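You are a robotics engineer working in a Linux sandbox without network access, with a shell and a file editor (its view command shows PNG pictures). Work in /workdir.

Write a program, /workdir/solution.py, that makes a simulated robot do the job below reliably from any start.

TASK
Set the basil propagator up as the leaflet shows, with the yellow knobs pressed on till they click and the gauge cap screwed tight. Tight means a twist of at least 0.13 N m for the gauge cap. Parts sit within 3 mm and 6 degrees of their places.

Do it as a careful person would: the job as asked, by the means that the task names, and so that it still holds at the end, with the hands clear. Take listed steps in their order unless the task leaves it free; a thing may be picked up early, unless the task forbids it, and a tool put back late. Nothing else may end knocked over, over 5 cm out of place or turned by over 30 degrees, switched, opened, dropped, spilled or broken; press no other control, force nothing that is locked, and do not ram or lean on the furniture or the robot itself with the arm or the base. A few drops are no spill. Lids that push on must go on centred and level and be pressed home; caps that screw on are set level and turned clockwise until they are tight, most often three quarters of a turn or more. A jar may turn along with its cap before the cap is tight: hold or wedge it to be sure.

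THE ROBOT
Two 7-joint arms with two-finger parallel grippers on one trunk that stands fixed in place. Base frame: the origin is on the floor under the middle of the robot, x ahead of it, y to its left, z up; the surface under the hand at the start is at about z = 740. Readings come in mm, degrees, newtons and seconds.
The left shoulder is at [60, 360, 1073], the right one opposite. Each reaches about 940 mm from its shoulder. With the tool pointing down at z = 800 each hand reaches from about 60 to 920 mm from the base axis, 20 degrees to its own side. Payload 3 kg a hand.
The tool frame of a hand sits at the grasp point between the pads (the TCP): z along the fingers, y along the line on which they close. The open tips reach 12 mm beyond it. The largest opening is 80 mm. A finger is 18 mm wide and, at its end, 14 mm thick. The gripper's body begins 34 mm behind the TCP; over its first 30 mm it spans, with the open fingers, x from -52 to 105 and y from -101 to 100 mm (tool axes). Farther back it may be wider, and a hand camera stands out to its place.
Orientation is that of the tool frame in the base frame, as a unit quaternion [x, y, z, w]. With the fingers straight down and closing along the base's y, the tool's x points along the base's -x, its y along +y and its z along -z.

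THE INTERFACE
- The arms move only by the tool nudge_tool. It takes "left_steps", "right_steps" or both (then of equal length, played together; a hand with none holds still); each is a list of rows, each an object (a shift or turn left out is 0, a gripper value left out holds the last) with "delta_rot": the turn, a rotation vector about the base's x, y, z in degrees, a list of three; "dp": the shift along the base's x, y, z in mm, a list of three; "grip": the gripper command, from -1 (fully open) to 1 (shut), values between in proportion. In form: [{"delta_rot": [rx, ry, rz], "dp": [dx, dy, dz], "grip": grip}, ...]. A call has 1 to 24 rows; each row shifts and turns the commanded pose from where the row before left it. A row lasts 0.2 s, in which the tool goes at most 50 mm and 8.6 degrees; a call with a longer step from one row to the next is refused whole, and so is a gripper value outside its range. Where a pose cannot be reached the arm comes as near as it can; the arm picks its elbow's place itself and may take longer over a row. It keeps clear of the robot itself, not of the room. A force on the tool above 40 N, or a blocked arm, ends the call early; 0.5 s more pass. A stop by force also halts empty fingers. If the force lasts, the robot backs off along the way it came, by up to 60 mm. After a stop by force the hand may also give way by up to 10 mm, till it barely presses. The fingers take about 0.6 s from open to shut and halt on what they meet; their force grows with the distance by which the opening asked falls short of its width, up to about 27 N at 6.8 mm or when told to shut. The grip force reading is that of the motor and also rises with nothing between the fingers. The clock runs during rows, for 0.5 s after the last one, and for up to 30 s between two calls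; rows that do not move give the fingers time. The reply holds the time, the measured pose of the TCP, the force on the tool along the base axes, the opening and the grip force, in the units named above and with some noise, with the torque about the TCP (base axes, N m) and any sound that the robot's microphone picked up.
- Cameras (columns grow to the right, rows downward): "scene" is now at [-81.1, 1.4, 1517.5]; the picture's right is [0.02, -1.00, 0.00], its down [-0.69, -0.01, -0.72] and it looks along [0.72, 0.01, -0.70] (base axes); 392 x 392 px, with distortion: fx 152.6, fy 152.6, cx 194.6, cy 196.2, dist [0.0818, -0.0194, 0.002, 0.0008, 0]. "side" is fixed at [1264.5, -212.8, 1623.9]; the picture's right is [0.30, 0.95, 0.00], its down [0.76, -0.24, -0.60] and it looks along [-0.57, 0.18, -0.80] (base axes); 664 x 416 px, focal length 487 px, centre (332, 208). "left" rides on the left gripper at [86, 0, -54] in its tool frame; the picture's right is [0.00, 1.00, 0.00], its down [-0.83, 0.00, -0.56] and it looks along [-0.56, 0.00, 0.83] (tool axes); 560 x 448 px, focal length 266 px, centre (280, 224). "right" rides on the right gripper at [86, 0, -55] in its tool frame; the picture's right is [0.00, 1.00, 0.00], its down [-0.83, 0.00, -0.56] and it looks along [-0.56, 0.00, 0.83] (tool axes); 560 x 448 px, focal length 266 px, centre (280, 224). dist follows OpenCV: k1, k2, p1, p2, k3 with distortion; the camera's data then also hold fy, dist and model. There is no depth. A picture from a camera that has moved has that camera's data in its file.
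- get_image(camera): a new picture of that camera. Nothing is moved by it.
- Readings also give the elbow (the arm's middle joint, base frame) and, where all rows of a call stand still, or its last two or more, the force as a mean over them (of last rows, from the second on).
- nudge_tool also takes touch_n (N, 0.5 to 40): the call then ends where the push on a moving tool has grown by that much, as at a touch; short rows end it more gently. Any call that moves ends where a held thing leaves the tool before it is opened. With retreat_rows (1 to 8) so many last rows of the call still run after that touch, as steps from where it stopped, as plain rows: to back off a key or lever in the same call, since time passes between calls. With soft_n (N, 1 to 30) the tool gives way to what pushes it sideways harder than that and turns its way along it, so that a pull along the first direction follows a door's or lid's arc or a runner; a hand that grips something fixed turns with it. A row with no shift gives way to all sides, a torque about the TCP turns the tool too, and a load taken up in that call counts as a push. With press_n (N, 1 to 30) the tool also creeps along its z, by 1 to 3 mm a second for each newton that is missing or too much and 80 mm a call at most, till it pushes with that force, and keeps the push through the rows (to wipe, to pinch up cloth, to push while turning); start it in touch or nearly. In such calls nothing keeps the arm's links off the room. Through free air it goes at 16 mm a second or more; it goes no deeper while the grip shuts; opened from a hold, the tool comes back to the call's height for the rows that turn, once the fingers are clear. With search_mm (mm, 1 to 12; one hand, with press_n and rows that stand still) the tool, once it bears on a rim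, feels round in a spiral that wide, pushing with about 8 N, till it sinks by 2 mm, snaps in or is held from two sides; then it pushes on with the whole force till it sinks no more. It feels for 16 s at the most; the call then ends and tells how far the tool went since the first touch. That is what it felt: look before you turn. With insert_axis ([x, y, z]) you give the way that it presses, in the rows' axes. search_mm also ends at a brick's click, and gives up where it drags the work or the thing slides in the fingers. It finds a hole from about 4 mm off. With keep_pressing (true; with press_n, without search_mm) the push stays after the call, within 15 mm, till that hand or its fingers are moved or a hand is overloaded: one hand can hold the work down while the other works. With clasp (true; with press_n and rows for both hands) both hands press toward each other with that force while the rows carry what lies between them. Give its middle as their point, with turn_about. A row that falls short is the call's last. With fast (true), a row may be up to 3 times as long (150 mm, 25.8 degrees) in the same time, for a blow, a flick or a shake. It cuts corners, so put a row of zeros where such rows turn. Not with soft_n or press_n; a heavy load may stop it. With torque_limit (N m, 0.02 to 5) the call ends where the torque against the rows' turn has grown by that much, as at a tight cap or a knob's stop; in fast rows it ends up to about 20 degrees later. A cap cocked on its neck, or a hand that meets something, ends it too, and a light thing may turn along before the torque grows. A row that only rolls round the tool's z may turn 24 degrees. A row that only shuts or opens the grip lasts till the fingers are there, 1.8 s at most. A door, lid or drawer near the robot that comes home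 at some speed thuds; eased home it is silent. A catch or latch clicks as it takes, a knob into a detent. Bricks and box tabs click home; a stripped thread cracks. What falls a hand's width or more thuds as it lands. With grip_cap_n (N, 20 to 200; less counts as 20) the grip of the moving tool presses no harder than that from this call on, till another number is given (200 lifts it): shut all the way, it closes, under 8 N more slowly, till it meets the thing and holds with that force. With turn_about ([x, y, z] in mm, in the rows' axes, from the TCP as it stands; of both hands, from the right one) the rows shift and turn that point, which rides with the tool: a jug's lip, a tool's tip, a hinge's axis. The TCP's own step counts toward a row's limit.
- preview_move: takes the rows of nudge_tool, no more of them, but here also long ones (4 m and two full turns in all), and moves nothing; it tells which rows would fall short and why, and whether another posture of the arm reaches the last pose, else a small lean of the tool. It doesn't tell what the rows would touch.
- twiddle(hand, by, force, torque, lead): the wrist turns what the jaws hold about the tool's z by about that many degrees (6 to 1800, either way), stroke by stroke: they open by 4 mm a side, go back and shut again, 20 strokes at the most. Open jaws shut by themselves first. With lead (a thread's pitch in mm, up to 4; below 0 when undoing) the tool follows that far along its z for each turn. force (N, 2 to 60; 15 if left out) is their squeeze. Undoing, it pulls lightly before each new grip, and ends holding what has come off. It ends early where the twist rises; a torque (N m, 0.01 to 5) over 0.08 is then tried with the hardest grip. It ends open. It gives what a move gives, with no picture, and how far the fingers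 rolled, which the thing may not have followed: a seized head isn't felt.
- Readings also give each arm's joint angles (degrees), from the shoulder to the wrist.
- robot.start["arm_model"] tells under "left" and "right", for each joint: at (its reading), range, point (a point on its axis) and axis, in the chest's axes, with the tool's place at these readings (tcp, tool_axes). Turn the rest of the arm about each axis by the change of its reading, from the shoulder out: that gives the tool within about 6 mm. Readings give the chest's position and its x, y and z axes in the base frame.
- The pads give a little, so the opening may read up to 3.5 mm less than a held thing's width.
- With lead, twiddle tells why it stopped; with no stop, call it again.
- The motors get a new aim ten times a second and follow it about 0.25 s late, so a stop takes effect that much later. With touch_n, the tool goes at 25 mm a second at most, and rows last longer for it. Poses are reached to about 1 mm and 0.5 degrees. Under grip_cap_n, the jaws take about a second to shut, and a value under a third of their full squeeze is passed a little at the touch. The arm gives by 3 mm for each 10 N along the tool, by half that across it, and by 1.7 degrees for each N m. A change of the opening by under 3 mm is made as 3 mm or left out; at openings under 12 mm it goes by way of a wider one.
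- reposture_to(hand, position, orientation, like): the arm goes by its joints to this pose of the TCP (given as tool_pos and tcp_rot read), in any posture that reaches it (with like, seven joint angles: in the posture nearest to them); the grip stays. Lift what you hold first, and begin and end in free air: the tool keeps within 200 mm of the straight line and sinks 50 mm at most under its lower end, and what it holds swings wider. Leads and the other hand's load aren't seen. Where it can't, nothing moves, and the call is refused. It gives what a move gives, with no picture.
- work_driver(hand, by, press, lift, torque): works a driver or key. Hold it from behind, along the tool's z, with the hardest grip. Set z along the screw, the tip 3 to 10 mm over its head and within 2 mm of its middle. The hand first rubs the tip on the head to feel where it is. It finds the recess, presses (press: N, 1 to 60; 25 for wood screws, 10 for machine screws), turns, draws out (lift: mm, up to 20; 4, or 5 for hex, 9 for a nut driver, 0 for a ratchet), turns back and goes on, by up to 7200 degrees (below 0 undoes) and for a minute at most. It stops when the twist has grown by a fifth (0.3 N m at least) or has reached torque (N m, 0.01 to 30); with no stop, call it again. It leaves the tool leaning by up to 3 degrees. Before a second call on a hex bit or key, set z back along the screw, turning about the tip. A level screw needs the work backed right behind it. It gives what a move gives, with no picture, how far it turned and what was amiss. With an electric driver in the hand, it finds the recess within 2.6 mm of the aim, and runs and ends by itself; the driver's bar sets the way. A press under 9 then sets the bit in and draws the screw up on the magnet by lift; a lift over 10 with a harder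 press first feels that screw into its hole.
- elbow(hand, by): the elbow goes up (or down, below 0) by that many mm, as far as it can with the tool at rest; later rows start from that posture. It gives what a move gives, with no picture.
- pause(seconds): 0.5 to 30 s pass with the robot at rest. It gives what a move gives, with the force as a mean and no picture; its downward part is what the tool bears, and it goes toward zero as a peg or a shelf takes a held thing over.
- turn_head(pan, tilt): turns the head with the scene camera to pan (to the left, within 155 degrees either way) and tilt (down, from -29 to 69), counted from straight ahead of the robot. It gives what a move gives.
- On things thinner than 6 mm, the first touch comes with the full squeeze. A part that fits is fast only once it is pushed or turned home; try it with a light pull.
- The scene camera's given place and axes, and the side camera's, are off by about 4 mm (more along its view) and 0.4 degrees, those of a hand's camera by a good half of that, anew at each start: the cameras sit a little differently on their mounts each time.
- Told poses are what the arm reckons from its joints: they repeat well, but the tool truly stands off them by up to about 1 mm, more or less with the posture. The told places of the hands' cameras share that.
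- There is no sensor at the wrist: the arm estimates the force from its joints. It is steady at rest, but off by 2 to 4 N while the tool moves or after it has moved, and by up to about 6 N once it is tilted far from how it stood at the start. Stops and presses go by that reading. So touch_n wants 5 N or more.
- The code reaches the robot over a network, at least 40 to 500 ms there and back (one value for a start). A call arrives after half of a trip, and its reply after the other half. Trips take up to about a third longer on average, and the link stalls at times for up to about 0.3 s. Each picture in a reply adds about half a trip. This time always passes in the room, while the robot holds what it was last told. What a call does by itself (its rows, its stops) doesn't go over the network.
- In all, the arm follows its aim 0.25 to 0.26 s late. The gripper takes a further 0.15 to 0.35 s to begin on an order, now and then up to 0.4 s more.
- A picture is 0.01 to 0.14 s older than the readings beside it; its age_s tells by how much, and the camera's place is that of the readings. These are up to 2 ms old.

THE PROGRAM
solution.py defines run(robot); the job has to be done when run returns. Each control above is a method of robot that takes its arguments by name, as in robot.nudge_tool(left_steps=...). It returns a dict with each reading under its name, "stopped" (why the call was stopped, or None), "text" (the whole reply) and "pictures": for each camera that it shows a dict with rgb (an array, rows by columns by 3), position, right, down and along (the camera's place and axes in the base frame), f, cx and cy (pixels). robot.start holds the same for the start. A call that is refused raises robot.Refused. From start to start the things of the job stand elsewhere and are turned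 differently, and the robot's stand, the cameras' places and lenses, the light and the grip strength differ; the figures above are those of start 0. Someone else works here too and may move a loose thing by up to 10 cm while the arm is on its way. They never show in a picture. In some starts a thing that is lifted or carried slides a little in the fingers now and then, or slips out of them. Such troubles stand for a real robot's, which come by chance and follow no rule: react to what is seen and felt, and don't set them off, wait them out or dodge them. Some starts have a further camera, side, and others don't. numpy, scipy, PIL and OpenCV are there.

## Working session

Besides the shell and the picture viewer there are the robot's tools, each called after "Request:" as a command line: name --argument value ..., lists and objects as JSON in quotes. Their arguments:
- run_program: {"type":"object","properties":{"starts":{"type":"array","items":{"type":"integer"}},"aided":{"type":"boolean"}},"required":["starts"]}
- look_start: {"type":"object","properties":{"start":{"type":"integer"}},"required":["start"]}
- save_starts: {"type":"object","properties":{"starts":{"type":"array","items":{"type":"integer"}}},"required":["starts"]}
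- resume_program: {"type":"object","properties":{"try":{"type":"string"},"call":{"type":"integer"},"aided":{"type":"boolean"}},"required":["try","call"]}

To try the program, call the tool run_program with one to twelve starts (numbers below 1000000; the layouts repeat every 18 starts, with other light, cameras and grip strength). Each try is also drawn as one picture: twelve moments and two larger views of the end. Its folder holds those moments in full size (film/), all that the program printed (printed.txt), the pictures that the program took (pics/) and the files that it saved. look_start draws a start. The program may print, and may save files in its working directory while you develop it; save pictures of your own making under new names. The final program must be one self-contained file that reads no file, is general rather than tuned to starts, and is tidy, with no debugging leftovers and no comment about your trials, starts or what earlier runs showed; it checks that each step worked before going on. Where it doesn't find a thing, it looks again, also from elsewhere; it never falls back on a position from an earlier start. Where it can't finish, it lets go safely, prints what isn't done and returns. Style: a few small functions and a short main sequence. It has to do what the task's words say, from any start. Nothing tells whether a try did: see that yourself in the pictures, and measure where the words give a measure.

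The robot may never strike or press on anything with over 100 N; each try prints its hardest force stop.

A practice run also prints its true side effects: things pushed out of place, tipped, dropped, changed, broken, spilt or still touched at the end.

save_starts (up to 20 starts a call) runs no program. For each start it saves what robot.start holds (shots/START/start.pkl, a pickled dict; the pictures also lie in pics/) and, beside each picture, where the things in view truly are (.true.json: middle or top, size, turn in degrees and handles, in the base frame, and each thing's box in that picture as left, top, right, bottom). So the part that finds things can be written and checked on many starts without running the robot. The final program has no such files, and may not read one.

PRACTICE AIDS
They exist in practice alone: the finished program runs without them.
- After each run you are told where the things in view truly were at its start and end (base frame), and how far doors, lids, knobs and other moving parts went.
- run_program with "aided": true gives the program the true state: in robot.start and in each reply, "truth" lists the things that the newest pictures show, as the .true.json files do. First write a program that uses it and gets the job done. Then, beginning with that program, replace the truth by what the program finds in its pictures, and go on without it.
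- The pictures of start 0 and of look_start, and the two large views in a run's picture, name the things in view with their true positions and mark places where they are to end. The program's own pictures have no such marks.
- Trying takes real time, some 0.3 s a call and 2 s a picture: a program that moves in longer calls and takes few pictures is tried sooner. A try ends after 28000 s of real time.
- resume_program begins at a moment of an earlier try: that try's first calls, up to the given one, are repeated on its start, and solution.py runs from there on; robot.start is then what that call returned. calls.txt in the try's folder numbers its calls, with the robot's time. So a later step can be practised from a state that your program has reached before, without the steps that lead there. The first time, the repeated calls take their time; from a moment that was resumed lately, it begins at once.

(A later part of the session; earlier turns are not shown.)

```bash
cd /workdir && cat src/e_job.py
```

```text
# ---------------------------------------------------------------- keeping track of the parts

LOOKOUTS = {'left': [(480, 230, 1040), (660, 300, 980)], 'right': [(480, -250, 1040), (560, -380, 1000)]}
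STOCK_AREA = {'left': (540, 960, 80, 480), 'right': (520, 940, -600, -100)}
STOCK = {'left': (KNOB, FLOAT, CAP), 'right': (POT, SEEDLING, DOME)}
SEATS = {KNOB: [(*s, 5) for s in STUDS], FLOAT: [(0, 0, -56)], CAP: [(0, 0, 22)], POT: [(*h, -28) for h in POT_HOLES],
         SEEDLING: [(*h, -23) for h in POT_HOLES], DOME: [(*h, 6) for h in POT_HOLES]}
ENTRY = {KNOB: 11, FLOAT: 85, CAP: 19, POT: 33, SEEDLING: 40, DOME: 43}     # height over the seat where it may first touch


class Job:
    """The hands, the loose things, the deck on its tank and the parts fitted to it."""

    def __init__(self, robot):
        self.left, self.right = Hand(robot, 'left'), Hand(robot, 'right')
        self.loose, self.fixed, self.fitted = [], [], []
        self.spots = {'left': [], 'right': []}
        self.tray = self.deck = None

    def seat(self, offset):
        return pose_at(*placed(offset, self.deck))

    def on_deck(self):
        return [Thing(part, self.seat(offset)) for part, offset in self.fitted]

    def missing(self, part):
        return [offset for offset in SEATS[part] if (part, offset) not in self.fitted]

    def obstacles(self, *but):
        assembly = [] if self.deck is None else [Thing(TANK, self.deck - pose_at(0, 0, 60)), Thing(DECK, self.deck)]
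        return [t for t in self.loose + self.fixed + [Thing(TRAY_RIM, self.tray)] + assembly + self.on_deck() if t not in but]


def survey(hand):
    return [hand.look_from(point, 0, 10) for point in LOOKOUTS[hand.side]]


def take_stock(job, hand, views):
    """Find the parts on this hand's side that are still to be fitted."""
    parts, views = STOCK[hand.side], [view.without(job.on_deck()) for view in views]
    job.loose = [t for t in job.loose if t.part not in parts]
    found = [(match, Thing(part, pose)) for part in parts if job.missing(part)
             for pose, match in detect(views, part, TRAY, STOCK_AREA[hand.side], len(job.missing(part)))]
    for match, thing in sorted(found, key=lambda f: -f[0]):
        wanted = len(job.missing(thing.part)) - sum(t.part is thing.part for t in job.loose)
        if wanted and match > 0.35 and all(apart(t.pose, thing.pose) > 17 for t in job.loose):
            thing.pose = fit(views, thing.part, thing.pose, [3, 3, 2, 0, 0, 0], 3)[0]
            job.loose.append(thing)
    if hand is job.left:
        job.tray = fit(views, TRAY_RIM, job.tray, [10, 10, 0, 3, 0, 0], 12)[0]
        job.spots['left'] = [pose_at(*placed((x, y, 0), job.tray)) for x in (-100, -30) for y in (-30, 30, 90)]


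def circle_over(hand, pose, height, yaws):
    views = []
    for yaw in yaws:
        hand.travel(pose[:3] + height * UP, hand.sign * yaw, 0.0, height=max(TRAVEL, pose[2] + height))
        views.append(hand.look())
    return views


def calibrate(hand, deck, things=()):
    """Find how the hand's camera sits on its mount, from three sides of the deck; returns the deck's pose."""
    views = [view.without(things) for view in circle_over(hand, deck, 125, (60, -10, -80))]
    for reach in (10, 3):
        deck, _ = fit(views, DECK, deck, [8, 8, 0, 3, 0, 0], reach, mount_slack=np.array([3, 3, 3, 0.3, 0.3, 0.3]))
    if not all(shows(view, DECK, deck) for view in views):
        hand.mount[:] = 0
        raise Trouble('the deck is not where it was seen')
    return deck


def follow_deck(job, views):
    """Bring the deck's pose up to date, since the tank slides easily."""
    pose, match = fit([view.without(job.on_deck()) for view in views], DECK, job.deck, FLAT, 10)
    require(match > 0.4, 'the propagator is not where it was seen')
    job.deck = pose


# ---------------------------------------------------------------- moving a part

def sight(hand, thing, yaw, lean):
    """Locate a part exactly, from two sides; ends right above it and returns the height of its top."""
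    part, gone = thing.part, f'the {thing.part.name} is not where it was seen'
    side = min((yaw - 90, yaw + 90), key=lambda y: abs(y - hand.heading(thing.pose) + 50 * hand.sign))
    top = thing.pose[2] + max(column[3] for column in part.columns)
    hand.travel(hand.within_reach(np.r_[thing.pose[:2], max(TRAVEL, top + 45)], FINGERS_DOWN, 10), side, 0.0)
    views = [hand.look()]
    pose, match = fit(views, part, thing.pose, SHIFT)
    require(match > 0.3, gone)
    hand.travel(np.r_[pose[:2], top + 45], yaw, lean)
    views.append(hand.look())
    thing.pose, _ = fit(views, part, pose, [3, 3, 3, 0, 0, 0])
    require(shows(views[1], part, thing.pose), gone)
    return top


def grip(hand, part, pose):
    """Close the fingers on a part; they must hold it and nothing else."""
    hand.open_to(max(0, part.width - part.squeeze))
    log('held', hand.opening, hand.read('grip_force'))
    require(2 < hand.opening < part.width + 0.8, f'the fingers did not close on the {part.name}')
    across = hand.axes[:, 1]
    hand.hold(part, np.r_[pose[:3] + across * ((hand.tcp - pose[:3]) @ across), pose[3:]])


def pick(job, hand, thing, plan):
    """Take a part, next to the tray's rim by its top alone; returns whether the grip is a full one."""
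    part, yaw, lean = thing.part, plan.pick_yaw, plan.lean
    hand.open_to(part.width + 9)
    top = sight(hand, thing, yaw, lean)
    point, rim = grasp_point(part, thing.pose, lean), obstacle_points([Thing(TRAY_RIM, job.tray)], thing.pose)
    cramped = thing.pose[2] > TRAY - 2 and clearance(point, tool_axes(yaw, lean), part.width + 9, rim, 0) < 2
    hand.settle(np.r_[point[:2], top + 20])
    if hand.lower(point + 5.5 * cramped * UP, 8) > 2:
        hand.run([{'dp': [0, 0, 0.7]}])
    log('cramped', cramped, 'short', hand.tcp[2] - point[2])
    grip(hand, part, pose_at(*thing.pose[:3], yaw))
    job.loose.remove(thing)
    if hand is job.right and thing.pose[2] < TRAY + 5:
        job.spots['right'].append(pose_at(*thing.pose[:2], TRAY))
    return hand.tcp[2] - point[2] < 3.5


def carry(job, hand, foot, yaw):
    """Take the held part over everything on the way and bring its foot to a point."""
    top = max(obstacle_points(job.obstacles(), spot, 115)[:, 2].max(initial=TRAY) for spot in np.linspace(hand.tcp, foot, 12))
    point = foot - tool_axes(yaw, hand.lean) @ hand.load[1]
    hand.travel(point, yaw, height=point[2] + max(top + 25 - foot[2], 0))


def let_go(hand):
    """Open the fingers a little and lift them clear."""
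    hand.load = None
    hand.open_to(hand.opening + 11)
    hand.go(np.r_[hand.tcp[:2], max(TRAVEL, hand.tcp[2] + 30)], step=20)


def free_spot(job, hand):
    """The place on a tray with the most room to stand a part on."""
    things = [t for t in job.obstacles() if t.part is not TRAY_RIM]
    return max(job.spots[hand.side], key=lambda spot: -apart(spot, hand.shoulder) / 2
               + np.linalg.norm(obstacle_points(things, spot)[:, :2] - spot[:2], axis=1).min(initial=130))


def set_deck(hand, goal):
    """Carry the held deck to a pose, level it, lower it and let go."""
    goal = min(goal, goal + pose_at(0, 0, 0, 180), key=lambda pose: abs(hand.tool_for(pose)[1] - hand.heading(pose) + 20))
    point, yaw, lean = hand.tool_for(goal)
    hand.travel(point + 38 * UP, yaw, lean, height=max(880, hand.tcp[2] + 60))
    hand.check_load()
    point, yaw, lean = hand.tool_for(goal)
    hand.go(point + 25 * UP, yaw, lean)
    hand.settle(point + 19 * UP)
    log('deck short', hand.lower(point - 2 * UP) - 2)
    let_go(hand)


def put_down(job, hand):
    """Stand the held part on its tray."""
    if hand.held.part is DECK:
        return set_deck(hand, pose_at(*placed((-58, 0, 0), job.tray), job.tray[3] + 90))
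    part, spot = hand.held.part, free_spot(job, hand)
    carry(job, hand, spot[:3] + 25 * UP, best_yaw(hand, part, spot, hand.lean, job.obstacles())[2])
    hand.check_load()
    hand.lower(hand.tcp - (hand.held.pose[2] - TRAY + 0.5) * UP)
    job.loose.append(Thing(part, pose_at(*hand.held.pose[:2], TRAY)))
    let_go(hand)


def free_hand(job, hand):
    with suppress(Trouble):
        if hand.load:
            put_down(job, hand)
    let_go(hand)


def attempt(step, job, hand, *args):
    """Try a step; where it fails, put down what the hand holds, lift the hand clear and return None."""
    try:
        return step(job, hand, *args)
    except Trouble as trouble:
        print(f'Trouble: {trouble}.')
        log('TROUBLE', trouble, hand.reading['clock'])
        free_hand(job, hand)
        return None


def fetch(job, hand, part, seat):
    """Take the handiest loose part of a kind; returns the heading with which to fit it.

    A tall part in the way is put aside; one that gives only a shallow grip is put down and taken anew."""
    for _ in range(5):
        plans = {t: plan_transfer(hand, part, t.pose, seat, job.obstacles(t)) for t in job.loose if t.part is part}
        require(plans, f'no {part.name} is to be found')
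        thing = max(plans, key=lambda t: (t.pose[2] > TRAY + 15, plans[t]))
        plan = plans[thing]
        tall = sorted((t for t in job.loose if t.part in (FLOAT, CAP) and t is not thing), key=lambda t: apart(t.pose, thing.pose))
        if (plan.gap < 4 or plan.lean > 18) and plan_transfer(hand, part, thing.pose, seat, job.obstacles(thing, *tall)).merit > plan.merit + 2:
            thing = tall[0]
            plan = plan_transfer(hand, thing.part, thing.pose, free_spot(job, hand), job.obstacles(thing))
        log('FETCH', thing.part.name, np.array([plan.lean, plan.pick_yaw, plan.place_yaw, plan.gap]), thing.pose[:3])
        require(plan.gap > -3, f'the {thing.part.name} cannot be reached')
        if pick(job, hand, thing, plan) and thing.part is part:
            return plan.place_yaw
        put_down(job, hand)
    raise Trouble(f'the {part.name} gives no good grip')


# ---------------------------------------------------------------- fitting a part to the deck

def line_up(job, hand, offset):
    """Look at the held part and its seat from two heights; returns where its foot is to go."""
    part, views = hand.held.part, []
    for height in (50, 15):
        hand.go(job.seat(offset)[:3] + (ENTRY[part] + height) * UP - hand.axes @ hand.load[1], step=20)
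        views.append(hand.check_load().without([hand.held]))
    follow_deck(job, views)
    seat = job.seat(offset)
    if part is KNOB:
        seat, _ = fit(views, STUD, seat, [1, 1, 0, 0, 0, 0], 4)
    elif part in (SEEDLING, DOME):
        pot, _ = fit(views, POT_RIM, job.seat((*offset[:2], -28)), [1, 1, 1, 0, 0, 0], 4)
        seat[:2] = (seat[:2] + pot[:2]) / 2
    return seat[:3]


def insert(job, hand, offset):
    """Lower the held part to its seat; where it stands up on an edge, try again a little to the side."""
    part = hand.held.part
    for aside in (0, 0, 1.5, -1.5, 3, -3):
        goal = line_up(job, hand, offset) - hand.axes @ hand.load[1] + aside * turn(z=hand.yaw)[:, 0]
        hand.settle(goal + (ENTRY[part] + 3) * UP)
        short = hand.lower(goal - 2 * UP * (part in (KNOB, CAP)))
        log('short', hand.tcp - goal)
        if short < (7 if part in (KNOB, CAP) else 4):
            return
    raise Trouble(f'the {part.name} does not go into its place')


def bring(job, hand, part, offset):
    yaw = fetch(job, hand, part, job.seat(offset))
    carry(job, hand, job.seat(offset)[:3] + (ENTRY[part] + 50) * UP, yaw)
    insert(job, hand, offset)
    if part is KNOB:
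        hand.press(30, [{}] * 12)
        hand.press(4, [{}] * 6)
    let_go(hand)


def view_seat(job, hand, part, offset):
    hand.travel(np.r_[job.seat(offset)[:2], TRAVEL])
    view = hand.look()
    follow_deck(job, [view.without([Thing(part, job.seat(offset))])])
    return view


def seated(job, hand, part, offset):
    """The pose of the part that stands at or next to a seat, if there is one."""
    view = attempt(view_seat, job, hand, part, offset)
    if view is None:
        x, y, _, yaw = job.deck[:4]
        pose = detect([hand.look_from((x - 130, y, 1060))], DECK, RIM, (x - 130, x + 130, y - 130, y + 130))[0][0]
        job.deck = pose_at(*pose[:3], yaw + wrap(pose[3] - yaw, 180))
        view = view_seat(job, hand, part, offset)
    seat = job.seat(offset)
    if part is SEEDLING:
        leaves = view.project(placed(np.vstack([ring(r, z) for r in (5, 10) for z in (62, 67)]), seat))
        return seat if np.mean(sample(view.shade('green') / view.level, leaves) > 0.2) > 0.3 else None
    pose, match = fit([view], {POT: POT_RIM, FLOAT: FLOAT_HEAD}.get(part, part), seat, SHIFT, 8)
    return pose if match > (0.7 if part is POT else 0.45) else None


def press_home(job, hand, offset):
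    """Push on the top of a knob that has not clicked yet."""
    for _ in range(3):
        if not hand.heard('snap', 'click'):
            log('push on top')
            hand.open_to(0)
            follow_deck(job, [hand.look()])
            top = job.seat(offset)[:3] + 15 * UP - hand.axes @ [9 * np.sign(hand.lean), 0, 12]
            hand.settle(top + 12 * UP)
            hand.move(top - 16 * UP, step=2, touch_n=36)
            let_go(hand)
    require(hand.heard('snap', 'click'), 'a knob does not click')


def grip_cap(job, hand, depth):
    """Put the open, upright hand round the cap that stands on the neck."""
    hand.open_to(CAP.width + 12)
    hand.go(np.r_[job.deck[:2], hand.tcp[2]], hand.heading(job.deck) + 30, 0.0)
    follow_deck(job, [hand.look().without([Thing(CAP, job.seat(SEATS[CAP][0]))])])
    hand.settle(grasp_point(CAP, job.seat(SEATS[CAP][0]), 0.0) - depth * UP)


def screw_tight(job, hand, offset):
    """Run the cap down its thread, then tighten it while pressing on it, so that the tank cannot turn along."""
    grip_cap(job, hand, 0)
    hand.note(hand.robot.twiddle(hand=hand.side, by=1080, force=15, torque=0.08, lead=3))
    log(hand.reading['text'].split('tilt')[-1][15:].replace('\n', '|'))
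    stops = []
    while stops[-2:] != [True, True]:
        require(len(stops) < 12, 'the gauge cap does not get tight')
        grip_cap(job, hand, 6)
        hand.open_to(0)
        hand.press(14, [{}] * 5, keep_pressing=True)
        stops.append('torque' in (hand.press(14, [{'delta_rot': [0, 0, -1.5]}] * 24, torque_limit=0.35) or ''))
        log('twist', stops[-1], hand.bearing()[0] - hand.yaw)
    let_go(hand)
    pose, match = fit([hand.look()], CAP, job.seat(offset) - pose_at(0, 0, 4), [0.5, 0.5, 4, 0, 0, 0])
    require(match > 0.45 and pose[2] < job.seat(offset)[2] - 2, 'the gauge cap has not gone down its thread')


def install(job, hand, part, offset):
    """Bring a part to its seat, till it is seen to stand there, and fasten it."""
    log('INSTALL', part.name, offset)
    hand.sounds = ''
    for _ in range(6):
        attempt(bring, job, hand, part, offset)
        pose = seated(job, hand, part, offset)
        if pose is not None and apart(pose, job.seat(offset)) < (2.6 if part in (POT, DOME) else 5):
            break
        log('NOT SEATED', pose)
        take_stock(job, hand, survey(hand))
        job.loose += [] if pose is None else [Thing(part, pose)]
    else:
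        raise Trouble(f'the {part.name} could not be brought to its place')
    if part in (KNOB, CAP):
        (press_home if part is KNOB else screw_tight)(job, hand, offset)
    job.fitted.append((part, offset))
```

```bash
cd /workdir && cat src/f_steps.py src/z_dev.py; ls runs | tail -12; ls runs/019_start218*
```

```text
# ---------------------------------------------------------------- the steps

def slide_tank(job, hand, tank, goal):
    """Take the tank by a long wall and slide it over the table to a pose."""
    options = []
    for side, end, flip in product((90, -90), (90, -90), (90, -90)):
        normal, middle = tank[3] + side, hand.heading(tank)
        swing, yaw = wrap(goal[3] + end - normal), middle + 45 + wrap(normal + flip - middle - 45)
        wall = tank[:3] + turn(z=normal) @ TANK_WALL
        twist = max(abs(y - middle - 20) for y in (yaw, yaw + swing))
        stretch = max(0, 15 - hand.spare_reach(wall + 60 * UP, tool_axes(yaw, 0)))
        options.append((twist + abs(swing) + 20 * stretch, normal, swing, yaw))
    _, normal, swing, yaw = min(options)
    wall = tank[:3] + turn(z=normal) @ TANK_WALL
    hand.open_to(36)
    hand.travel(wall + 60 * UP, yaw, 0.0)
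    pose, match = fit([hand.look()], TANK, tank, FLAT, 10)
    require(match > 0.3 and apart(pose, tank) < 10, 'the tank is not where it was seen')
    require(not hand.move(wall, step=15, touch_n=10), 'the fingers do not get round the wall of the tank')
    hand.open_to(0)
    require(1 < hand.opening < 6, 'the fingers did not close on the wall of the tank')
    shares = np.linspace(0, 1, int(max(abs(swing) / 3, apart(tank, goal) / 8)) + 3)[1:]
    hand.follow([(tank[:3] + s * (goal - tank)[:3] + turn(z=normal + s * swing) @ TANK_WALL + 0.5 * UP,
                  tool_axes(yaw + s * swing, 0)) for s in shares])
    hand.yaw = hand.bearing()[0]
    hand.open_to(20)
    let_go(hand)


def place_tank(job, hand):
    """Bring the tank between the trays, where both arms reach all over it; returns its pose."""
    for _ in range(5):
        views = survey(hand)
        take_stock(job, hand, views)
        tank, match = detect([views[0], hand.look_from((540, -80, 1020), 0, 5)], TANK, TABLE, (520, 940, -240, 160))[0]
        near = min([job.tray[0] - 82] + [t.pose[0] + 28 for t in job.loose if t.part is POT])
        goal = pose_at(max(near, job.tray[0] - 135), job.tray[1] - 288, TABLE, 90)
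        if match > 0.4 and apart(tank, goal) < 12 and abs(wrap(tank[3] - goal[3], 180)) < 6:
            hand.retire()
            return tank
        if match > 0.4:
            attempt(slide_tank, job, hand, tank, goal)
    raise Trouble('the tank could not be brought to its place')


def find_deck(views):
    """The deck's pose; it may lie on its tray, on the tank or aslant on either."""
    area = (540, 900, -160, 440)
    best = fit(views, DECK, detect(views[:1], DECK, TRAY, area)[0][0], FREE)
    if best[1] < 0.55:
        starts = [pose + [0, 0, 0, 0, *tips] for z in (755, 780, 805) for pose in candidates(views[:1], DECK, z, area, 2)
                  for tips in product((-15, 0, 15), repeat=2)]
        rough = sorted((fit(views, DECK, pose, [20, 20, 20, 10, 10, 10], 20) for pose in starts), key=lambda f: -f[1])
        best = max((fit(views, DECK, pose, [9, 9, 9, 5, 5, 5], 12) for pose, _ in rough[:6]), key=lambda f: f[1])
    require(best[1] > 0.3, 'the deck is not to be found')
    return best[0]


def tilt_of(pose):
    return float(np.hypot(pose[4], pose[5]))


def take_deck(job, hand, deck):
    """Grip the deck by its neck, with the tool in line with the neck."""
    yaw = lean = 0.0
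    if tilt_of(deck) > 3:
        away = np.degrees(np.arctan2(deck[4], -deck[5]))
        yaw = wrap(away + 40, 180) - 40
        lean = tilt_of(deck) * np.cos(np.radians(yaw - away))
    neck = -tool_axes(yaw, lean)[:, 2]
    hand.open_to(50)
    hand.travel(deck[:3] + 90 * neck, yaw, lean, height=max(TRAVEL, deck[2] + 130))
    deck, match = fit([hand.look()], DECK, deck, FREE, 10)
    require(match > 0.5, 'the deck is not where it was seen')
    point = placed((0, 0, DECK.grasp + 12), deck)
    hand.settle(point + 25 * neck)
    hand.lower(point, 10)
    grip(hand, DECK, deck)
    hand.check_load()


def fit_deck(job, hand, deck):
    """Set the deck on the studs of the tank; one that does not lie flat is first put back on its tray."""
    if tilt_of(deck) > 2 or deck[2] > TRAY + 9:
        take_deck(job, hand, deck)
        return put_down(job, hand)
    if not hand.mount.any():
        deck = calibrate(hand, pose_at(*deck[:2], TRAY, deck[3]))
    hand.retire()
    tank = place_tank(job, job.right)
    tank, match = fit(circle_over(hand, tank, 190, (30, -70)), TANK, tank, [6, 6, 0, 3, 0, 0], 10)
    require(match > 0.3, 'the tank is not where it was seen')
    take_deck(job, hand, deck)
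    seat = pose_at(*tank[:2], RIM, tank[3])
    set_deck(hand, seat)
    deck, match = fit([hand.look()], DECK, seat, FREE)
    require(match > 0.5 and abs(deck[2] - RIM) < 2.5 and tilt_of(deck) < 1 and apart(deck, seat) < 5, 'the deck is not down on its studs')
    job.deck = pose_at(*deck[:2], RIM, deck[3])


def mount_deck(job):
    hand = job.left
    for _ in range(7):
        views = survey(hand)
        deck = find_deck(views)
        if job.tray is None:
            yaw = wrap(deck[3] + 90, 180)
            job.tray = pose_at(*(deck[:3] + turn(z=yaw) @ (58, 0, 0))[:2], TRAY, yaw)
            take_stock(job, hand, views)
            job.fixed = [Thing(HOLDER, t.pose) for t in job.loose if t.part is FLOAT]
        attempt(fit_deck, job, hand, deck)
        if job.deck is not None:
            return
    raise Trouble('the deck could not be set on the tank')


def fit_parts(job, hand):
    """Fit this hand's parts, kind after kind, the farthest seat first."""
    job.deck = calibrate(hand, job.deck, job.on_deck())
    take_stock(job, hand, survey(hand))
    for part in STOCK[hand.side]:
        for offset in sorted(SEATS[part], key=lambda o: -apart(job.seat(o), hand.shoulder)):
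            install(job, hand, part, offset)
    hand.retire()


def give_up(job, trouble):
    """Let go safely and tell what is left to do."""
    for hand in (job.left, job.right):
        with suppress(Trouble):
            free_hand(job, hand)
            hand.retire()
    left = ['the deck'] * (job.deck is None) + [f'{len(job.missing(part))} x {part.name}' for part in SEATS if job.missing(part)]
    print(f'Stopped: {trouble}. Not fitted: {", ".join(left)}.')


def run(robot):
    job = Job(robot)
    try:
        mount_deck(job)
        fit_parts(job, job.left)
        fit_parts(job, job.right)
        print('The propagator is set up.')
    except (Trouble, robot.Refused) as trouble:
        give_up(job, trouble)
# ---------------------------------------------------------------- dev only
import pickle as _pk, time as _time
np.set_printoptions(precision=1, suppress=True, linewidth=200)
_LOG = open('log.txt', 'w', buffering=1)
_N = [0, 0]
def log(*a):
    print(*a, file=_LOG)
_look = Hand.look
def _look2(self):
    v = _look(self)
    _N[0] += 1
    v.n = _N[0]
    v.drawn = []
    pic = {k: x for k, x in v.picture.items()}
    ok, pic['rgb'] = cv2.imencode('.png', pic['rgb'])
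    _pk.dump(dict(pic=pic, tcp=self.tcp, axes=self.axes, opening=self.opening, mount=self.mount.copy(), side=self.side), open(f'v{v.n:03d}.pkl', 'wb'))
    log(f'  look {v.n} {self.side} tcp {self.tcp} yaw {self.yaw:.0f} lean {self.lean:.0f} w {self.opening}')
    return v
Hand.look = _look2
_fit, _detect = fit, detect
_quiet = [False]
_FITS = open('fits.pkl', 'wb')
def fit(views, part, pose, slack, *a, **k):
    r = _fit(views, part, pose, slack, *a, **k)
    if not _quiet[0]:
        log(f'  fit {part.name} v{[v.n for v in views]} -> {r[0]} d {r[0]-pose} m {r[1]:.2f}', views[0].mount.round(2).tolist() if 'mount_slack' in k else '')
        _pk.dump(([v.n for v in views], part.name, pose, r[0], r[1], views[0].mount.copy()), _FITS); _FITS.flush()
    return r
def detect(views, part, *a, **k):
    _quiet[0] = True
    r = _detect(views, part, *a, **k)
    _quiet[0] = False
    log(f'  detect {part.name} v{[v.n for v in views]}', [(p[:4].round().tolist(), round(m, 2)) for p, m in r[:6]])
    return r
class _Robot:
    def __init__(s, r):
        s._r = r; s.start = r.start; s.Refused = r.Refused; s.n = 0
    def __getattr__(s, name):
        f = getattr(s._r, name)
        def g(*a, **k):
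            s.n += 1
            rep = f(*a, **k)
            if name == 'get_image':
                if 'truth' in rep:
                    _pk.dump(rep['truth'], open(f't{_N[0]+1:03d}.pkl', 'wb'))
                return rep
            if name == 'pause' and k.get('seconds') == 0.6: return rep
            h = k.get('hand') or ('left' if 'left_steps' in k else 'right')
            rows = k.get(h + '_steps', [])
            o = {x: y for x, y in k.items() if not x.endswith('_steps') and x != 'hand'}
            extra = [l for l in rep['text'].split('\n') if not any(l.startswith(x) for x in ('left', 'right', 'clock', 'chest', 'head', 'stops so far'))]
            log(f"#{s.n} {rep.get('clock')} {name[:5]} {h[0]} n{len(rows)} {o or ''} {rep.get(h+'_tool_pos')} F {rep.get(h+'_force')} Tz {rep.get(h+'_torque')[2]} w {rep.get(h+'_gripper_width')}", '|'.join(extra)[:400])
            return rep
        return g
_run = run
def run(robot):
    try:
        _run(_Robot(robot))
    except Exception:
        import traceback
        log(traceback.format_exc()); print('CRASH', traceback.format_exc().splitlines()[-1][:200])
        for c in ('scene', 'left', 'right'): robot.get_image(camera=c)
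017_start203
017_start205
017_start210
017_start212
018_start205
018_start212
019_start216
019_start217
019_start218
019_start220
019_start222
019_start224
calls.txt
film
film.png
fits.pkl
log.txt
pics
printed.txt
solution.py
t001.pkl
t002.pkl
t003.pkl
t004.pkl
t005.pkl
t006.pkl
t007.pkl
t008.pkl
t009.pkl
t010.pkl
t011.pkl
t012.pkl
t013.pkl
t014.pkl
t015.pkl
t016.pkl
t017.pkl
t018.pkl
t019.pkl
t020.pkl
t021.pkl
t022.pkl
t023.pkl
t024.pkl
t025.pkl
t026.pkl
t027.pkl
t028.pkl
t029.pkl
t030.pkl
t031.pkl
t032.pkl
t033.pkl
t034.pkl
t035.pkl
t036.pkl
t037.pkl
t038.pkl
t039.pkl
t040.pkl
t041.pkl
t042.pkl
t043.pkl
t044.pkl
t045.pkl
t046.pkl
t047.pkl
t048.pkl
t049.pkl
t050.pkl
t051.pkl
t052.pkl
t053.pkl
t054.pkl
t055.pkl
t056.pkl
t057.pkl
t058.pkl
t059.pkl
t060.pkl
t061.pkl
t062.pkl
t063.pkl
t064.pkl
t065.pkl
t066.pkl
t067.pkl
t068.pkl
t069.pkl
t070.pkl
t071.pkl
t072.pkl
t073.pkl
t074.pkl
t075.pkl
t076.pkl
t077.pkl
t078.pkl
t079.pkl
t080.pkl
t081.pkl
t082.pkl
t083.pkl
t084.pkl
t085.pkl
t086.pkl
t087.pkl
t088.pkl
t089.pkl
t090.pkl
t091.pkl
t092.pkl
t093.pkl
t094.pkl
t095.pkl
t096.pkl
t097.pkl
t098.pkl
t099.pkl
t100.pkl
t101.pkl
t102.pkl
t103.pkl
t104.pkl
t105.pkl
t106.pkl
t107.pkl
t108.pkl
t109.pkl
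t110.pkl
t111.pkl
t112.pkl
t113.pkl
t114.pkl
t115.pkl
t116.pkl
t117.pkl
t118.pkl
t119.pkl
t120.pkl
t121.pkl
t122.pkl
t123.pkl
t124.pkl
t125.pkl
t126.pkl
t127.pkl
t128.pkl
t129.pkl
t130.pkl
t131.pkl
t132.pkl
t133.pkl
t134.pkl
t135.pkl
t136.pkl
v001.pkl
v002.pkl
v003.pkl
v004.pkl
v005.pkl
v006.pkl
v007.pkl
v008.pkl
v009.pkl
v010.pkl
v011.pkl
v012.pkl
v013.pkl
v014.pkl
v015.pkl
v016.pkl
v017.pkl
v018.pkl
v019.pkl
v020.pkl
v021.pkl
v022.pkl
v023.pkl
v024.pkl
v025.pkl
v026.pkl
v027.pkl
v028.pkl
v029.pkl
v030.pkl
v031.pkl
v032.pkl
v033.pkl
v034.pkl
v035.pkl
v036.pkl
v037.pkl
v038.pkl
v039.pkl
v040.pkl
v041.pkl
v042.pkl
v043.pkl
v044.pkl
v045.pkl
v046.pkl
v047.pkl
v048.pkl
v049.pkl
v050.pkl
v051.pkl
v052.pkl
v053.pkl
v054.pkl
v055.pkl
v056.pkl
v057.pkl
v058.pkl
v059.pkl
v060.pkl
v061.pkl
v062.pkl
v063.pkl
v064.pkl
v065.pkl
v066.pkl
v067.pkl
v068.pkl
v069.pkl
v070.pkl
v071.pkl
v072.pkl
v073.pkl
v074.pkl
v075.pkl
v076.pkl
v077.pkl
v078.pkl
v079.pkl
v080.pkl
v081.pkl
v082.pkl
v083.pkl
v084.pkl
v085.pkl
v086.pkl
v087.pkl
v088.pkl
v089.pkl
v090.pkl
v091.pkl
v092.pkl
v093.pkl
v094.pkl
v095.pkl
v096.pkl
v097.pkl
v098.pkl
v099.pkl
v100.pkl
v101.pkl
v102.pkl
v103.pkl
v104.pkl
v105.pkl
v106.pkl
v107.pkl
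v108.pkl
v109.pkl
v110.pkl
v111.pkl
v112.pkl
v113.pkl
v114.pkl
v115.pkl
v116.pkl
v117.pkl
v118.pkl
v119.pkl
v120.pkl
v121.pkl
v122.pkl
v123.pkl
v124.pkl
v125.pkl
v126.pkl
v127.pkl
v128.pkl
v129.pkl
v130.pkl
v131.pkl
v132.pkl
v133.pkl
v134.pkl
v135.pkl
v136.pkl
```

```bash
cd /workdir && for r in runs/019_*; do echo "== $r"; grep -n -E 'TROUBLE|NOT SEATED|push on top|force stop|over 40|blocked|left the tool' $r/log.txt | cut -c1-260; done
```

```text
== runs/019_start216
270:TROUBLE the knob is not where it was seen 300.6
277:NOT SEATED None
844:#532 996.8 nudge r n1  [712.6, -305.3, 797.2] F [-0.6, 1.0, -1.0] Tz 0.16 w 29.1 stopped in row 1 (right hand): the held thing left the tool; the commanded pose is now the measured one
857:TROUBLE the seedling is not in the fingers 1005.4
863:NOT SEATED None
890:#560 1044.5 nudge r n1  [712.3, -304.9, 796.9] F [-0.3, 1.8, -2.6] Tz 0.15 w 31.4 stopped in row 1 (right hand): the held thing left the tool; the commanded pose is now the measured one
939:#590 1095.5 nudge r n7  [790.8, -302.8, 803.3] F [-0.8, 1.3, -1.1] Tz -0.03 w 31.6 stopped in row 1 (right hand): the held thing left the tool; the commanded pose is now the measured one
== runs/019_start217
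755:#469 775.8 nudge r n1  [786.5, -364.9, 796.6] F [-0.5, 1.8, 1.1] Tz 0.14 w 31.2 stopped in row 1 (right hand): the held thing left the tool; the commanded pose is now the measured one
803:#498 818.5 nudge r n7  [707.3, -364.4, 802.9] F [1.2, 2.3, -0.2] Tz -0.06 w 31.5 stopped in row 1 (right hand): the held thing left the tool; the commanded pose is now the measured one
854:#527 861.5 nudge r n1  [630.5, -364.8, 796.2] F [0.0, 1.6, 2.6] Tz 0.11 w 30.9 stopped in row 1 (right hand): the held thing left the tool; the commanded pose is now the measured one
901:#556 904.6 nudge r n1  [863.2, -364.9, 798.1] F [2.2, 0.9, 2.1] Tz 0.1 w 30.9 stopped in row 1 (right hand): the held thing left the tool; the commanded pose is now the measured one
== runs/019_start218
527:TROUBLE the pot is not where it was seen 580.0
534:NOT SEATED None
753:#469 796.8 nudge r n7  [619.1, -342.2, 802.3] F [-1.1, 0.9, 0.9] Tz -0.05 w 31.6 stopped in row 1 (right hand): the held thing left the tool; the commanded pose is now the measured one
808:#501 843.5 nudge r n7  [697.3, -345.7, 799.0] F [-2.3, -0.6, 1.8] Tz -0.02 w 29.0 stopped in row 1 (right hand): the held thing left the tool; the commanded pose is now the measured one
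827:TROUBLE the seedling is not in the fingers 853.0
833:NOT SEATED None
908:#560 932.7 nudge r n7  [774.8, -349.6, 803.7] F [-2.9, 1.5, 3.0] Tz -0.17 w 31.6 stopped in row 1 (right hand): the held thing left the tool; the commanded pose is now the measured one
== runs/019_start220
112:#69 121.0 nudge l n5  [645.7, 289.9, 871.9] F [-0.7, 0.2, -0.2] Tz -0.08 w 0.0 stopped in row 5 (left hand): the held thing left the tool; the commanded pose is now the measured one
113:TROUBLE the deck is not in the fingers 121.0
370:TROUBLE the knob is not where it was seen 385.1
377:NOT SEATED None
798:#504 880.8 nudge r n1  [665.5, -306.3, 797.6] F [0.0, -1.0, -0.1] Tz -0.02 w 30.5 stopped in row 1 (right hand): the held thing left the tool; the commanded pose is now the measured one
847:#535 928.4 nudge r n1  [587.0, -307.7, 796.4] F [-1.3, -0.9, 0.4] Tz 0.04 w 30.6 stopped in row 1 (right hand): the held thing left the tool; the commanded pose is now the measured one
895:#565 975.8 nudge r n1  [743.1, -305.1, 796.9] F [-0.1, -0.3, 0.2] Tz 0.1 w 30.6 stopped in row 1 (right hand): the held thing left the tool; the commanded pose is now the measured one
940:#592 1020.1 nudge r n1  [821.3, -303.6, 797.1] F [-0.7, -0.1, 0.9] Tz 0.1 w 30.5 stopped in row 1 (right hand): the held thing left the tool; the commanded pose is now the measured one
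== runs/019_start222
737:#463 789.4 nudge r n1  [847.6, -406.8, 797.6] F [-0.6, -0.5, 2.2] Tz -0.07 w 30.9 stopped in row 1 (right hand): the held thing left the tool; the commanded pose is now the measured one
784:#491 832.5 nudge r n7  [770.4, -402.7, 803.3] F [0.5, -1.0, -0.4] Tz -0.34 w 31.3 stopped in row 1 (right hand): the held thing left the tool; the commanded pose is now the measured one
839:#523 878.9 nudge r n7  [692.1, -398.8, 821.9] F [1.3, 0.5, -1.0] Tz 0.0 w 31.6 stopped in row 2 (right hand): the held thing left the tool; the commanded pose is now the measured one
891:#553 923.7 nudge r n1  [614.3, -393.0, 797.2] F [1.2, 0.4, 1.5] Tz -0.06 w 30.9 stopped in row 1 (right hand): the held thing left the tool; the commanded pose is now the measured one
== runs/019_start224
835:#521 959.5 nudge r n1  [688.4, -358.7, 796.9] F [-0.4, -1.1, -0.4] Tz -0.01 w 31.2 stopped in row 1 (right hand): the held thing left the tool; the commanded pose is now the measured one
883:#550 1009.3 nudge r n7  [766.1, -360.4, 804.0] F [-0.4, -0.4, -1.3] Tz -0.13 w 31.6 stopped in row 1 (right hand): the held thing left the tool; the commanded pose is now the measured one
936:#581 1061.7 nudge r n1  [843.4, -362.1, 796.4] F [0.1, -0.2, 0.4] Tz 0.07 w 30.8 stopped in row 1 (right hand): the held thing left the tool; the commanded pose is now the measured one
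```

```bash
cd /workdir && for r in runs/019_*; do echo "== $r"; awk '/INSTALL seedling/{f=1} /INSTALL dome/{f=0} f' $r/log.txt | grep -E 'held|in hand|FETCH|short' | cut -c1-120 | tr '\n' ';' | sed 's/FETCH/\nFETCH/g' | sed 's/  */ /g'; echo; done
```

```text
== runs/019_start216

FETCH seedling [ 0. 5.3 13.2 15. ] [ 634.3 -306.9 744.1];cramped False short 0.1071707564647113;held 31.9 1.0;in hand [-0.2 -1. -0.7] [ 0.5 -1.5] 0.99;in hand [-0. -0.5 -1.3] [ 1. -1.4] 0.72;short [0.3 0.7 0.4];
FETCH seedling [ 0. 4.8 -14.2 14. ] [ 712.2 -305.2 743.9];cramped False short 0.4309910531984542;#532 996.8 nudge r n1 [712.6, -305.3, 797.2] F [-0.6, 1.0, -1.0] Tz 0.16 w 29.1 stopped in row 1 (right hand): the held;held 29.1 3.6;in hand [-0.2 -0.3 -0.3] [ 2. -0.1] 0.09;
FETCH seedling [ 0. 4.8 -14.2 14. ] [ 712.2 -305. 743.8];cramped False short -0.3748185651828635;#560 1044.5 nudge r n1 [712.3, -304.9, 796.9] F [-0.3, 1.8, -2.6] Tz 0.15 w 31.4 stopped in row 1 (right hand): the hel;held 31.4 1.3;in hand [-0.2 -0.7 -1.9] [-0.3 -2.1] 0.97;in hand [-0.2 -0.6 -1.4] [-0.1 -2. ] 0.71;short [ 0.5 -1.1 -0.4];
FETCH seedling [ 0. 4.4 87. 14. ] [ 790.4 -303.7 744.2];cramped False short 0.1308685449201903;held 31.6 1.6;#590 1095.5 nudge r n7 [790.8, -302.8, 803.3] F [-0.8, 1.3, -1.1] Tz -0.03 w 31.6 stopped in row 1 (right hand): the he;in hand [ 0.2 -0.5 -1.4] [ 0.5 -1.6] 0.78;in hand [ 0.3 0.2 -1.1] [1.8 0.7] 0.85;in hand [ 0. 0.5 -1.4] [2.5 0.6] 0.62;short [-0. -0.1 -1. ];
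FETCH seedling [ 6. 4.1 9.2 15. ] [ 868.4 -301.9 744.1];cramped False short -0.02714024691499617;held 31.9 1.2;in hand [-0.1 -0.8 -1.1] [ 0.9 -2.4] 0.88;in hand [-0.4 -0.6 -1.7] [ 1.4 -2. ] 0.69;short [ 0.2 -0.1 0.4];
== runs/019_start217

FETCH seedling [ 0. -0.3 11.1 13.9] [ 789.1 -363.5 741.3];cramped False short 0.3818645315941467;#469 775.8 nudge r n1 [786.5, -364.9, 796.6] F [-0.5, 1.8, 1.1] Tz 0.14 w 31.2 stopped in row 1 (right hand): the held ;held 31.2 1.9;in hand [-0.4 -0.1 -0.9] [ 1.1 -1.9] 0.92;in hand [-0.3 -0.5 -1.8] [ 1.2 -1.8] 0.64;short [0.6 0.1 0.5];
FETCH seedling [ 0. -0.4 -16.9 14. ] [ 710.2 -364.2 741. ];cramped False short 0.26540183821282426;held 31.8 1.6;#498 818.5 nudge r n7 [707.3, -364.4, 802.9] F [1.2, 2.3, -0.2] Tz -0.06 w 31.5 stopped in row 1 (right hand): the held;in hand [-0.1 -0.4 -0.4] [ 0. -1.2] 0.96;in hand [-0.2 -0.6 -0.3] [-0.3 -1.7] 0.98;in hand [-0.3 -0.4 -0.3] [ 0.2 -1.3] 0.74;short [ 0.4 -0.6 0.2];
FETCH seedling [ 0. -0.5 84.9 12.9] [ 630.9 -365. 742.4];cramped False short -0.11310015429853593;#527 861.5 nudge r n1 [630.5, -364.8, 796.2] F [0.0, 1.6, 2.6] Tz 0.11 w 30.9 stopped in row 1 (right hand): the held t;held 30.9 1.9;in hand [-0.3 0.9 -1. ] [2.1 0.6] 0.86;in hand [-0.1 0.6 -0.5] [0.5 0.4] 0.58;short [ 0.2 -0. 0.5];
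FETCH seedling [ 6. -0.2 6.3 14.5] [ 866.4 -362.7 742.1];cramped False short 0.748354528763798;#556 904.6 nudge r n1 [863.2, -364.9, 798.1] F [2.2, 0.9, 2.1] Tz 0.1 w 30.9 stopped in row 1 (right hand): the held th;held 30.9 1.3;in hand [-0.3 -0.4 -0.8] [ 0.4 -1.6] 0.93;in hand [-0.5 0. -1.1] [ 0.5 -1.6] 0.76;short [-0.3 -0.2 0.7];
== runs/019_start218

FETCH seedling [ 0. 1.8 20.8 13.2] [ 619.5 -342.6 743.7];cramped False short -0.22482356038722173;held 31.6 0.9;#469 796.8 nudge r n7 [619.1, -342.2, 802.3] F [-1.1, 0.9, 0.9] Tz -0.05 w 31.6 stopped in row 1 (right hand): the held;in hand [-0.1 -0.2 -0.3] [ 0. -1.4] 0.83;in hand [-0.3 0.2 -0.1] [ 0.6 -2.4] 0.93;in hand [-0.1 0.1 0.1] [ 0.4 -1.1] 0.68;short [-0.1 0.3 -0.1];
FETCH seedling [ 0. 1.3 -17.1 14. ] [ 697.5 -345.8 743.1];cramped False short 0.14134408593849912;held 31.3 8.0;#501 843.5 nudge r n7 [697.3, -345.7, 799.0] F [-2.3, -0.6, 1.8] Tz -0.02 w 29.0 stopped in row 1 (right hand): the hel;in hand [-0.2 -0.4 1.6] [-0.1 0.4] 0.76;in hand [-0.2 0. 4.7] [-0.1 1.1] 0.11;
FETCH seedling [ 0. 1.3 -17.1 14. ] [ 697.7 -346. 742.7];cramped False short 0.05545450393833562;held 31.3 0.7;in hand [-0.5 -0.2 -0.5] [-0.7 -1.6] 0.91;in hand [-0.2 -0.2 -0. ] [ 0.3 -0.2] 0.71;short [ 0.1 -0.1 0.4];
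FETCH seedling [ 0. 0.9 94.3 14. ] [ 775.4 -349.2 743.2];cramped False short -0.20987664148822205;held 31.6 2.0;#560 932.7 nudge r n7 [774.8, -349.6, 803.7] F [-2.9, 1.5, 3.0] Tz -0.17 w 31.6 stopped in row 1 (right hand): the held;in hand [-0.3 -0.4 -0.1] [-0.1 -1. ] 0.81;in hand [ 0.3 -0.8 -0.1] [2.2 0.7] 0.75;in hand [-0. -0.8 -0.1] [0.8 0.8] 0.59;short [-0.1 -0.1 -0.7];
FETCH seedling [ 0. 0.5 15.9 9.7] [ 852.9 -352.4 743.5];cramped False short -0.3770821394173254;held 31.9 1.1;in hand [-0.3 -0.2 0.3] [ 0.9 -1.1] 0.82;in hand [-0.2 0. 0. ] [ 0.8 -1.2] 0.68;short [ 0.2 -0.5 -0. ];
== runs/019_start220

FETCH seedling [ 0. 5.1 15.5 16. ] [ 665.5 -306.3 743.9];cramped False short 0.640999181585471;#504 880.8 nudge r n1 [665.5, -306.3, 797.6] F [0.0, -1.0, -0.1] Tz -0.02 w 30.5 stopped in row 1 (right hand): the hel;held 30.5 1.6;in hand [-0.1 0.1 -1.2] [ 1.3 -2. ] 0.92;in hand [-0.2 -0.2 -0.5] [ 1.2 -1.1] 0.72;short [-0.2 0.7 0.3];
FETCH seedling [ 0. 5.7 -12. 14. ] [ 587.7 -307.5 743.8];cramped False short -0.059206956209322925;#535 928.4 nudge r n1 [587.0, -307.7, 796.4] F [-1.3, -0.9, 0.4] Tz 0.04 w 30.6 stopped in row 1 (right hand): the held;held 30.6 2.0;in hand [-0.4 0. -1.7] [ 0.5 -1.8] 0.93;in hand [-0.3 0.2 -1.2] [ 0.6 -2.1] 0.72;short [0.4 0.1 0.4];
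FETCH seedling [ 0. 4.6 89.5 14. ] [ 743.5 -304.9 743.4];cramped False short 0.04734381163325452;#565 975.8 nudge r n1 [743.1, -305.1, 796.9] F [-0.1, -0.3, 0.2] Tz 0.1 w 30.6 stopped in row 1 (right hand): the held ;held 30.6 2.0;in hand [ 0.1 -0.7 -0.6] [2.2 0.5] 0.8;in hand [ 0. -0.4 -0.3] [0.8 1.1] 0.57;short [0. 0. 0.3];
FETCH seedling [ 0. 4.3 11.7 13.1] [ 821.6 -303.7 743.7];cramped False short -0.049666578862456845;#592 1020.1 nudge r n1 [821.3, -303.6, 797.1] F [-0.7, -0.1, 0.9] Tz 0.1 w 30.5 stopped in row 1 (right hand): the held;held 30.5 2.1;in hand [ 0.2 0.3 -1.4] [ 1.4 -3.1] 0.81;in hand [ 0.1 0. -1. ] [ 1. -1.5] 0.7;short [0.6 0.2 0.3];
== runs/019_start222

FETCH seedling [ 0. -3.3 17.5 16.8] [ 848. -405.9 744.3];cramped False short 0.10531035219173646;#463 789.4 nudge r n1 [847.6, -406.8, 797.6] F [-0.6, -0.5, 2.2] Tz -0.07 w 30.9 stopped in row 1 (right hand): the hel;held 30.9 2.1;in hand [-0.3 0.4 -0.8] [ 1.1 -2.2] 0.97;in hand [-0.2 -0.1 -1.1] [ 1.1 -1.9] 0.74;short [ 0.3 -0.3 0.2];
FETCH seedling [ 0. -3.4 -10.8 14. ] [ 770.3 -401.5 744.1];cramped False short 0.2085361852098231;held 31.5 2.2;#491 832.5 nudge r n7 [770.4, -402.7, 803.3] F [0.5, -1.0, -0.4] Tz -0.34 w 31.3 stopped in row 1 (right hand): the hel;in hand [ 0.5 0.6 -0.7] [ 0.2 -1.8] 0.97;in hand [ 0.1 0.4 -0.8] [ 0. -2.2] 0.94;in hand [-0.2 0.8 -1.3] [-0.2 -2.7] 0.72;short [-0.2 -0.1 0.3];
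FETCH seedling [ 0. -3.4 -9.1 13.3] [ 692.5 -397.2 743.9];cramped False short 0.15191960997242404;held 31.8 1.8;#523 878.9 nudge r n7 [692.1, -398.8, 821.9] F [1.3, 0.5, -1.0] Tz 0.0 w 31.6 stopped in row 2 (right hand): the held t;in hand [ 0.1 0.4 -1.2] [ 0.4 -2.1] 0.99;in hand [ 0.1 0.6 -1.1] [ 0.1 -2.3] 0.9;in hand [-0.2 0.4 -1.6] [ 0. -2.6] 0.76;short [0.1 0.5 0.1];
FETCH seedling [ 0. -3.4 11.8 13.6] [ 614.5 -392.8 744.2];cramped False short -0.06586459545769685;#553 923.7 nudge r n1 [614.3, -393.0, 797.2] F [1.2, 0.4, 1.5] Tz -0.06 w 30.9 stopped in row 1 (right hand): the held ;held 30.9 2.0;in hand [-0.2 0.3 -0.7] [ 0.4 -2. ] 0.87;in hand [-0.1 -0.3 -0.9] [ 0.8 -1.9] 0.72;short [-0.3 -0.1 -0.1];
== runs/019_start224

FETCH seedling [ 0. 0.3 11.5 13.7] [ 609.8 -356.7 743.9];cramped False short 0.2144927203178213;held 32.0 0.7;in hand [-0.1 0.6 -0.5] [ 0.3 -2.3] 0.83;in hand [ 0.4 0.2 -1.1] [ 0.1 -0.5] 0.67;short [-0.4 0.2 -0. ];
FETCH seedling [ 0. 0.1 -16.3 14. ] [ 687.8 -358.4 743.7];cramped False short 0.2466532558913741;#521 959.5 nudge r n1 [688.4, -358.7, 796.9] F [-0.4, -1.1, -0.4] Tz -0.01 w 31.2 stopped in row 1 (right hand): the he;held 31.2 1.7;in hand [-0.1 0.7 -1.3] [-0.7 -2. ] 0.94;in hand [-0.2 0.9 -1. ] [-0.9 -1.8] 0.72;short [-0.3 0.3 0.2];
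FETCH seedling [ 0. -0. 95.1 14. ] [ 765.9 -360.2 743.5];cramped False short -0.040574125616558376;held 32.0 1.6;#550 1009.3 nudge r n7 [766.1, -360.4, 804.0] F [-0.4, -0.4, -1.3] Tz -0.13 w 31.6 stopped in row 1 (right hand): the h;in hand [ 0.1 0.5 -0.5] [-0.8 -1.4] 0.8;in hand [-0.4 -0.1 -0.8] [ 1.9 -0.2] 0.78;in hand [-0.1 -0.1 -1.3] [ 0.5 -0.1] 0.58;short [ 0.3 -0.5 0. ];
FETCH seedling [ 0. -0.2 6.7 11.4] [ 843.7 -361.9 743.9];cramped False short -0.573467873960908;#581 1061.7 nudge r n1 [843.4, -362.1, 796.4] F [0.1, -0.2, 0.4] Tz 0.07 w 30.8 stopped in row 1 (right hand): the held;held 30.8 1.5;in hand [-0.2 0. -1.1] [-0.6 -2.1] 0.85;in hand [-0.2 0.2 -0.9] [-0.7 -1.8] 0.74;short [0.5 0.3 0.9];
```

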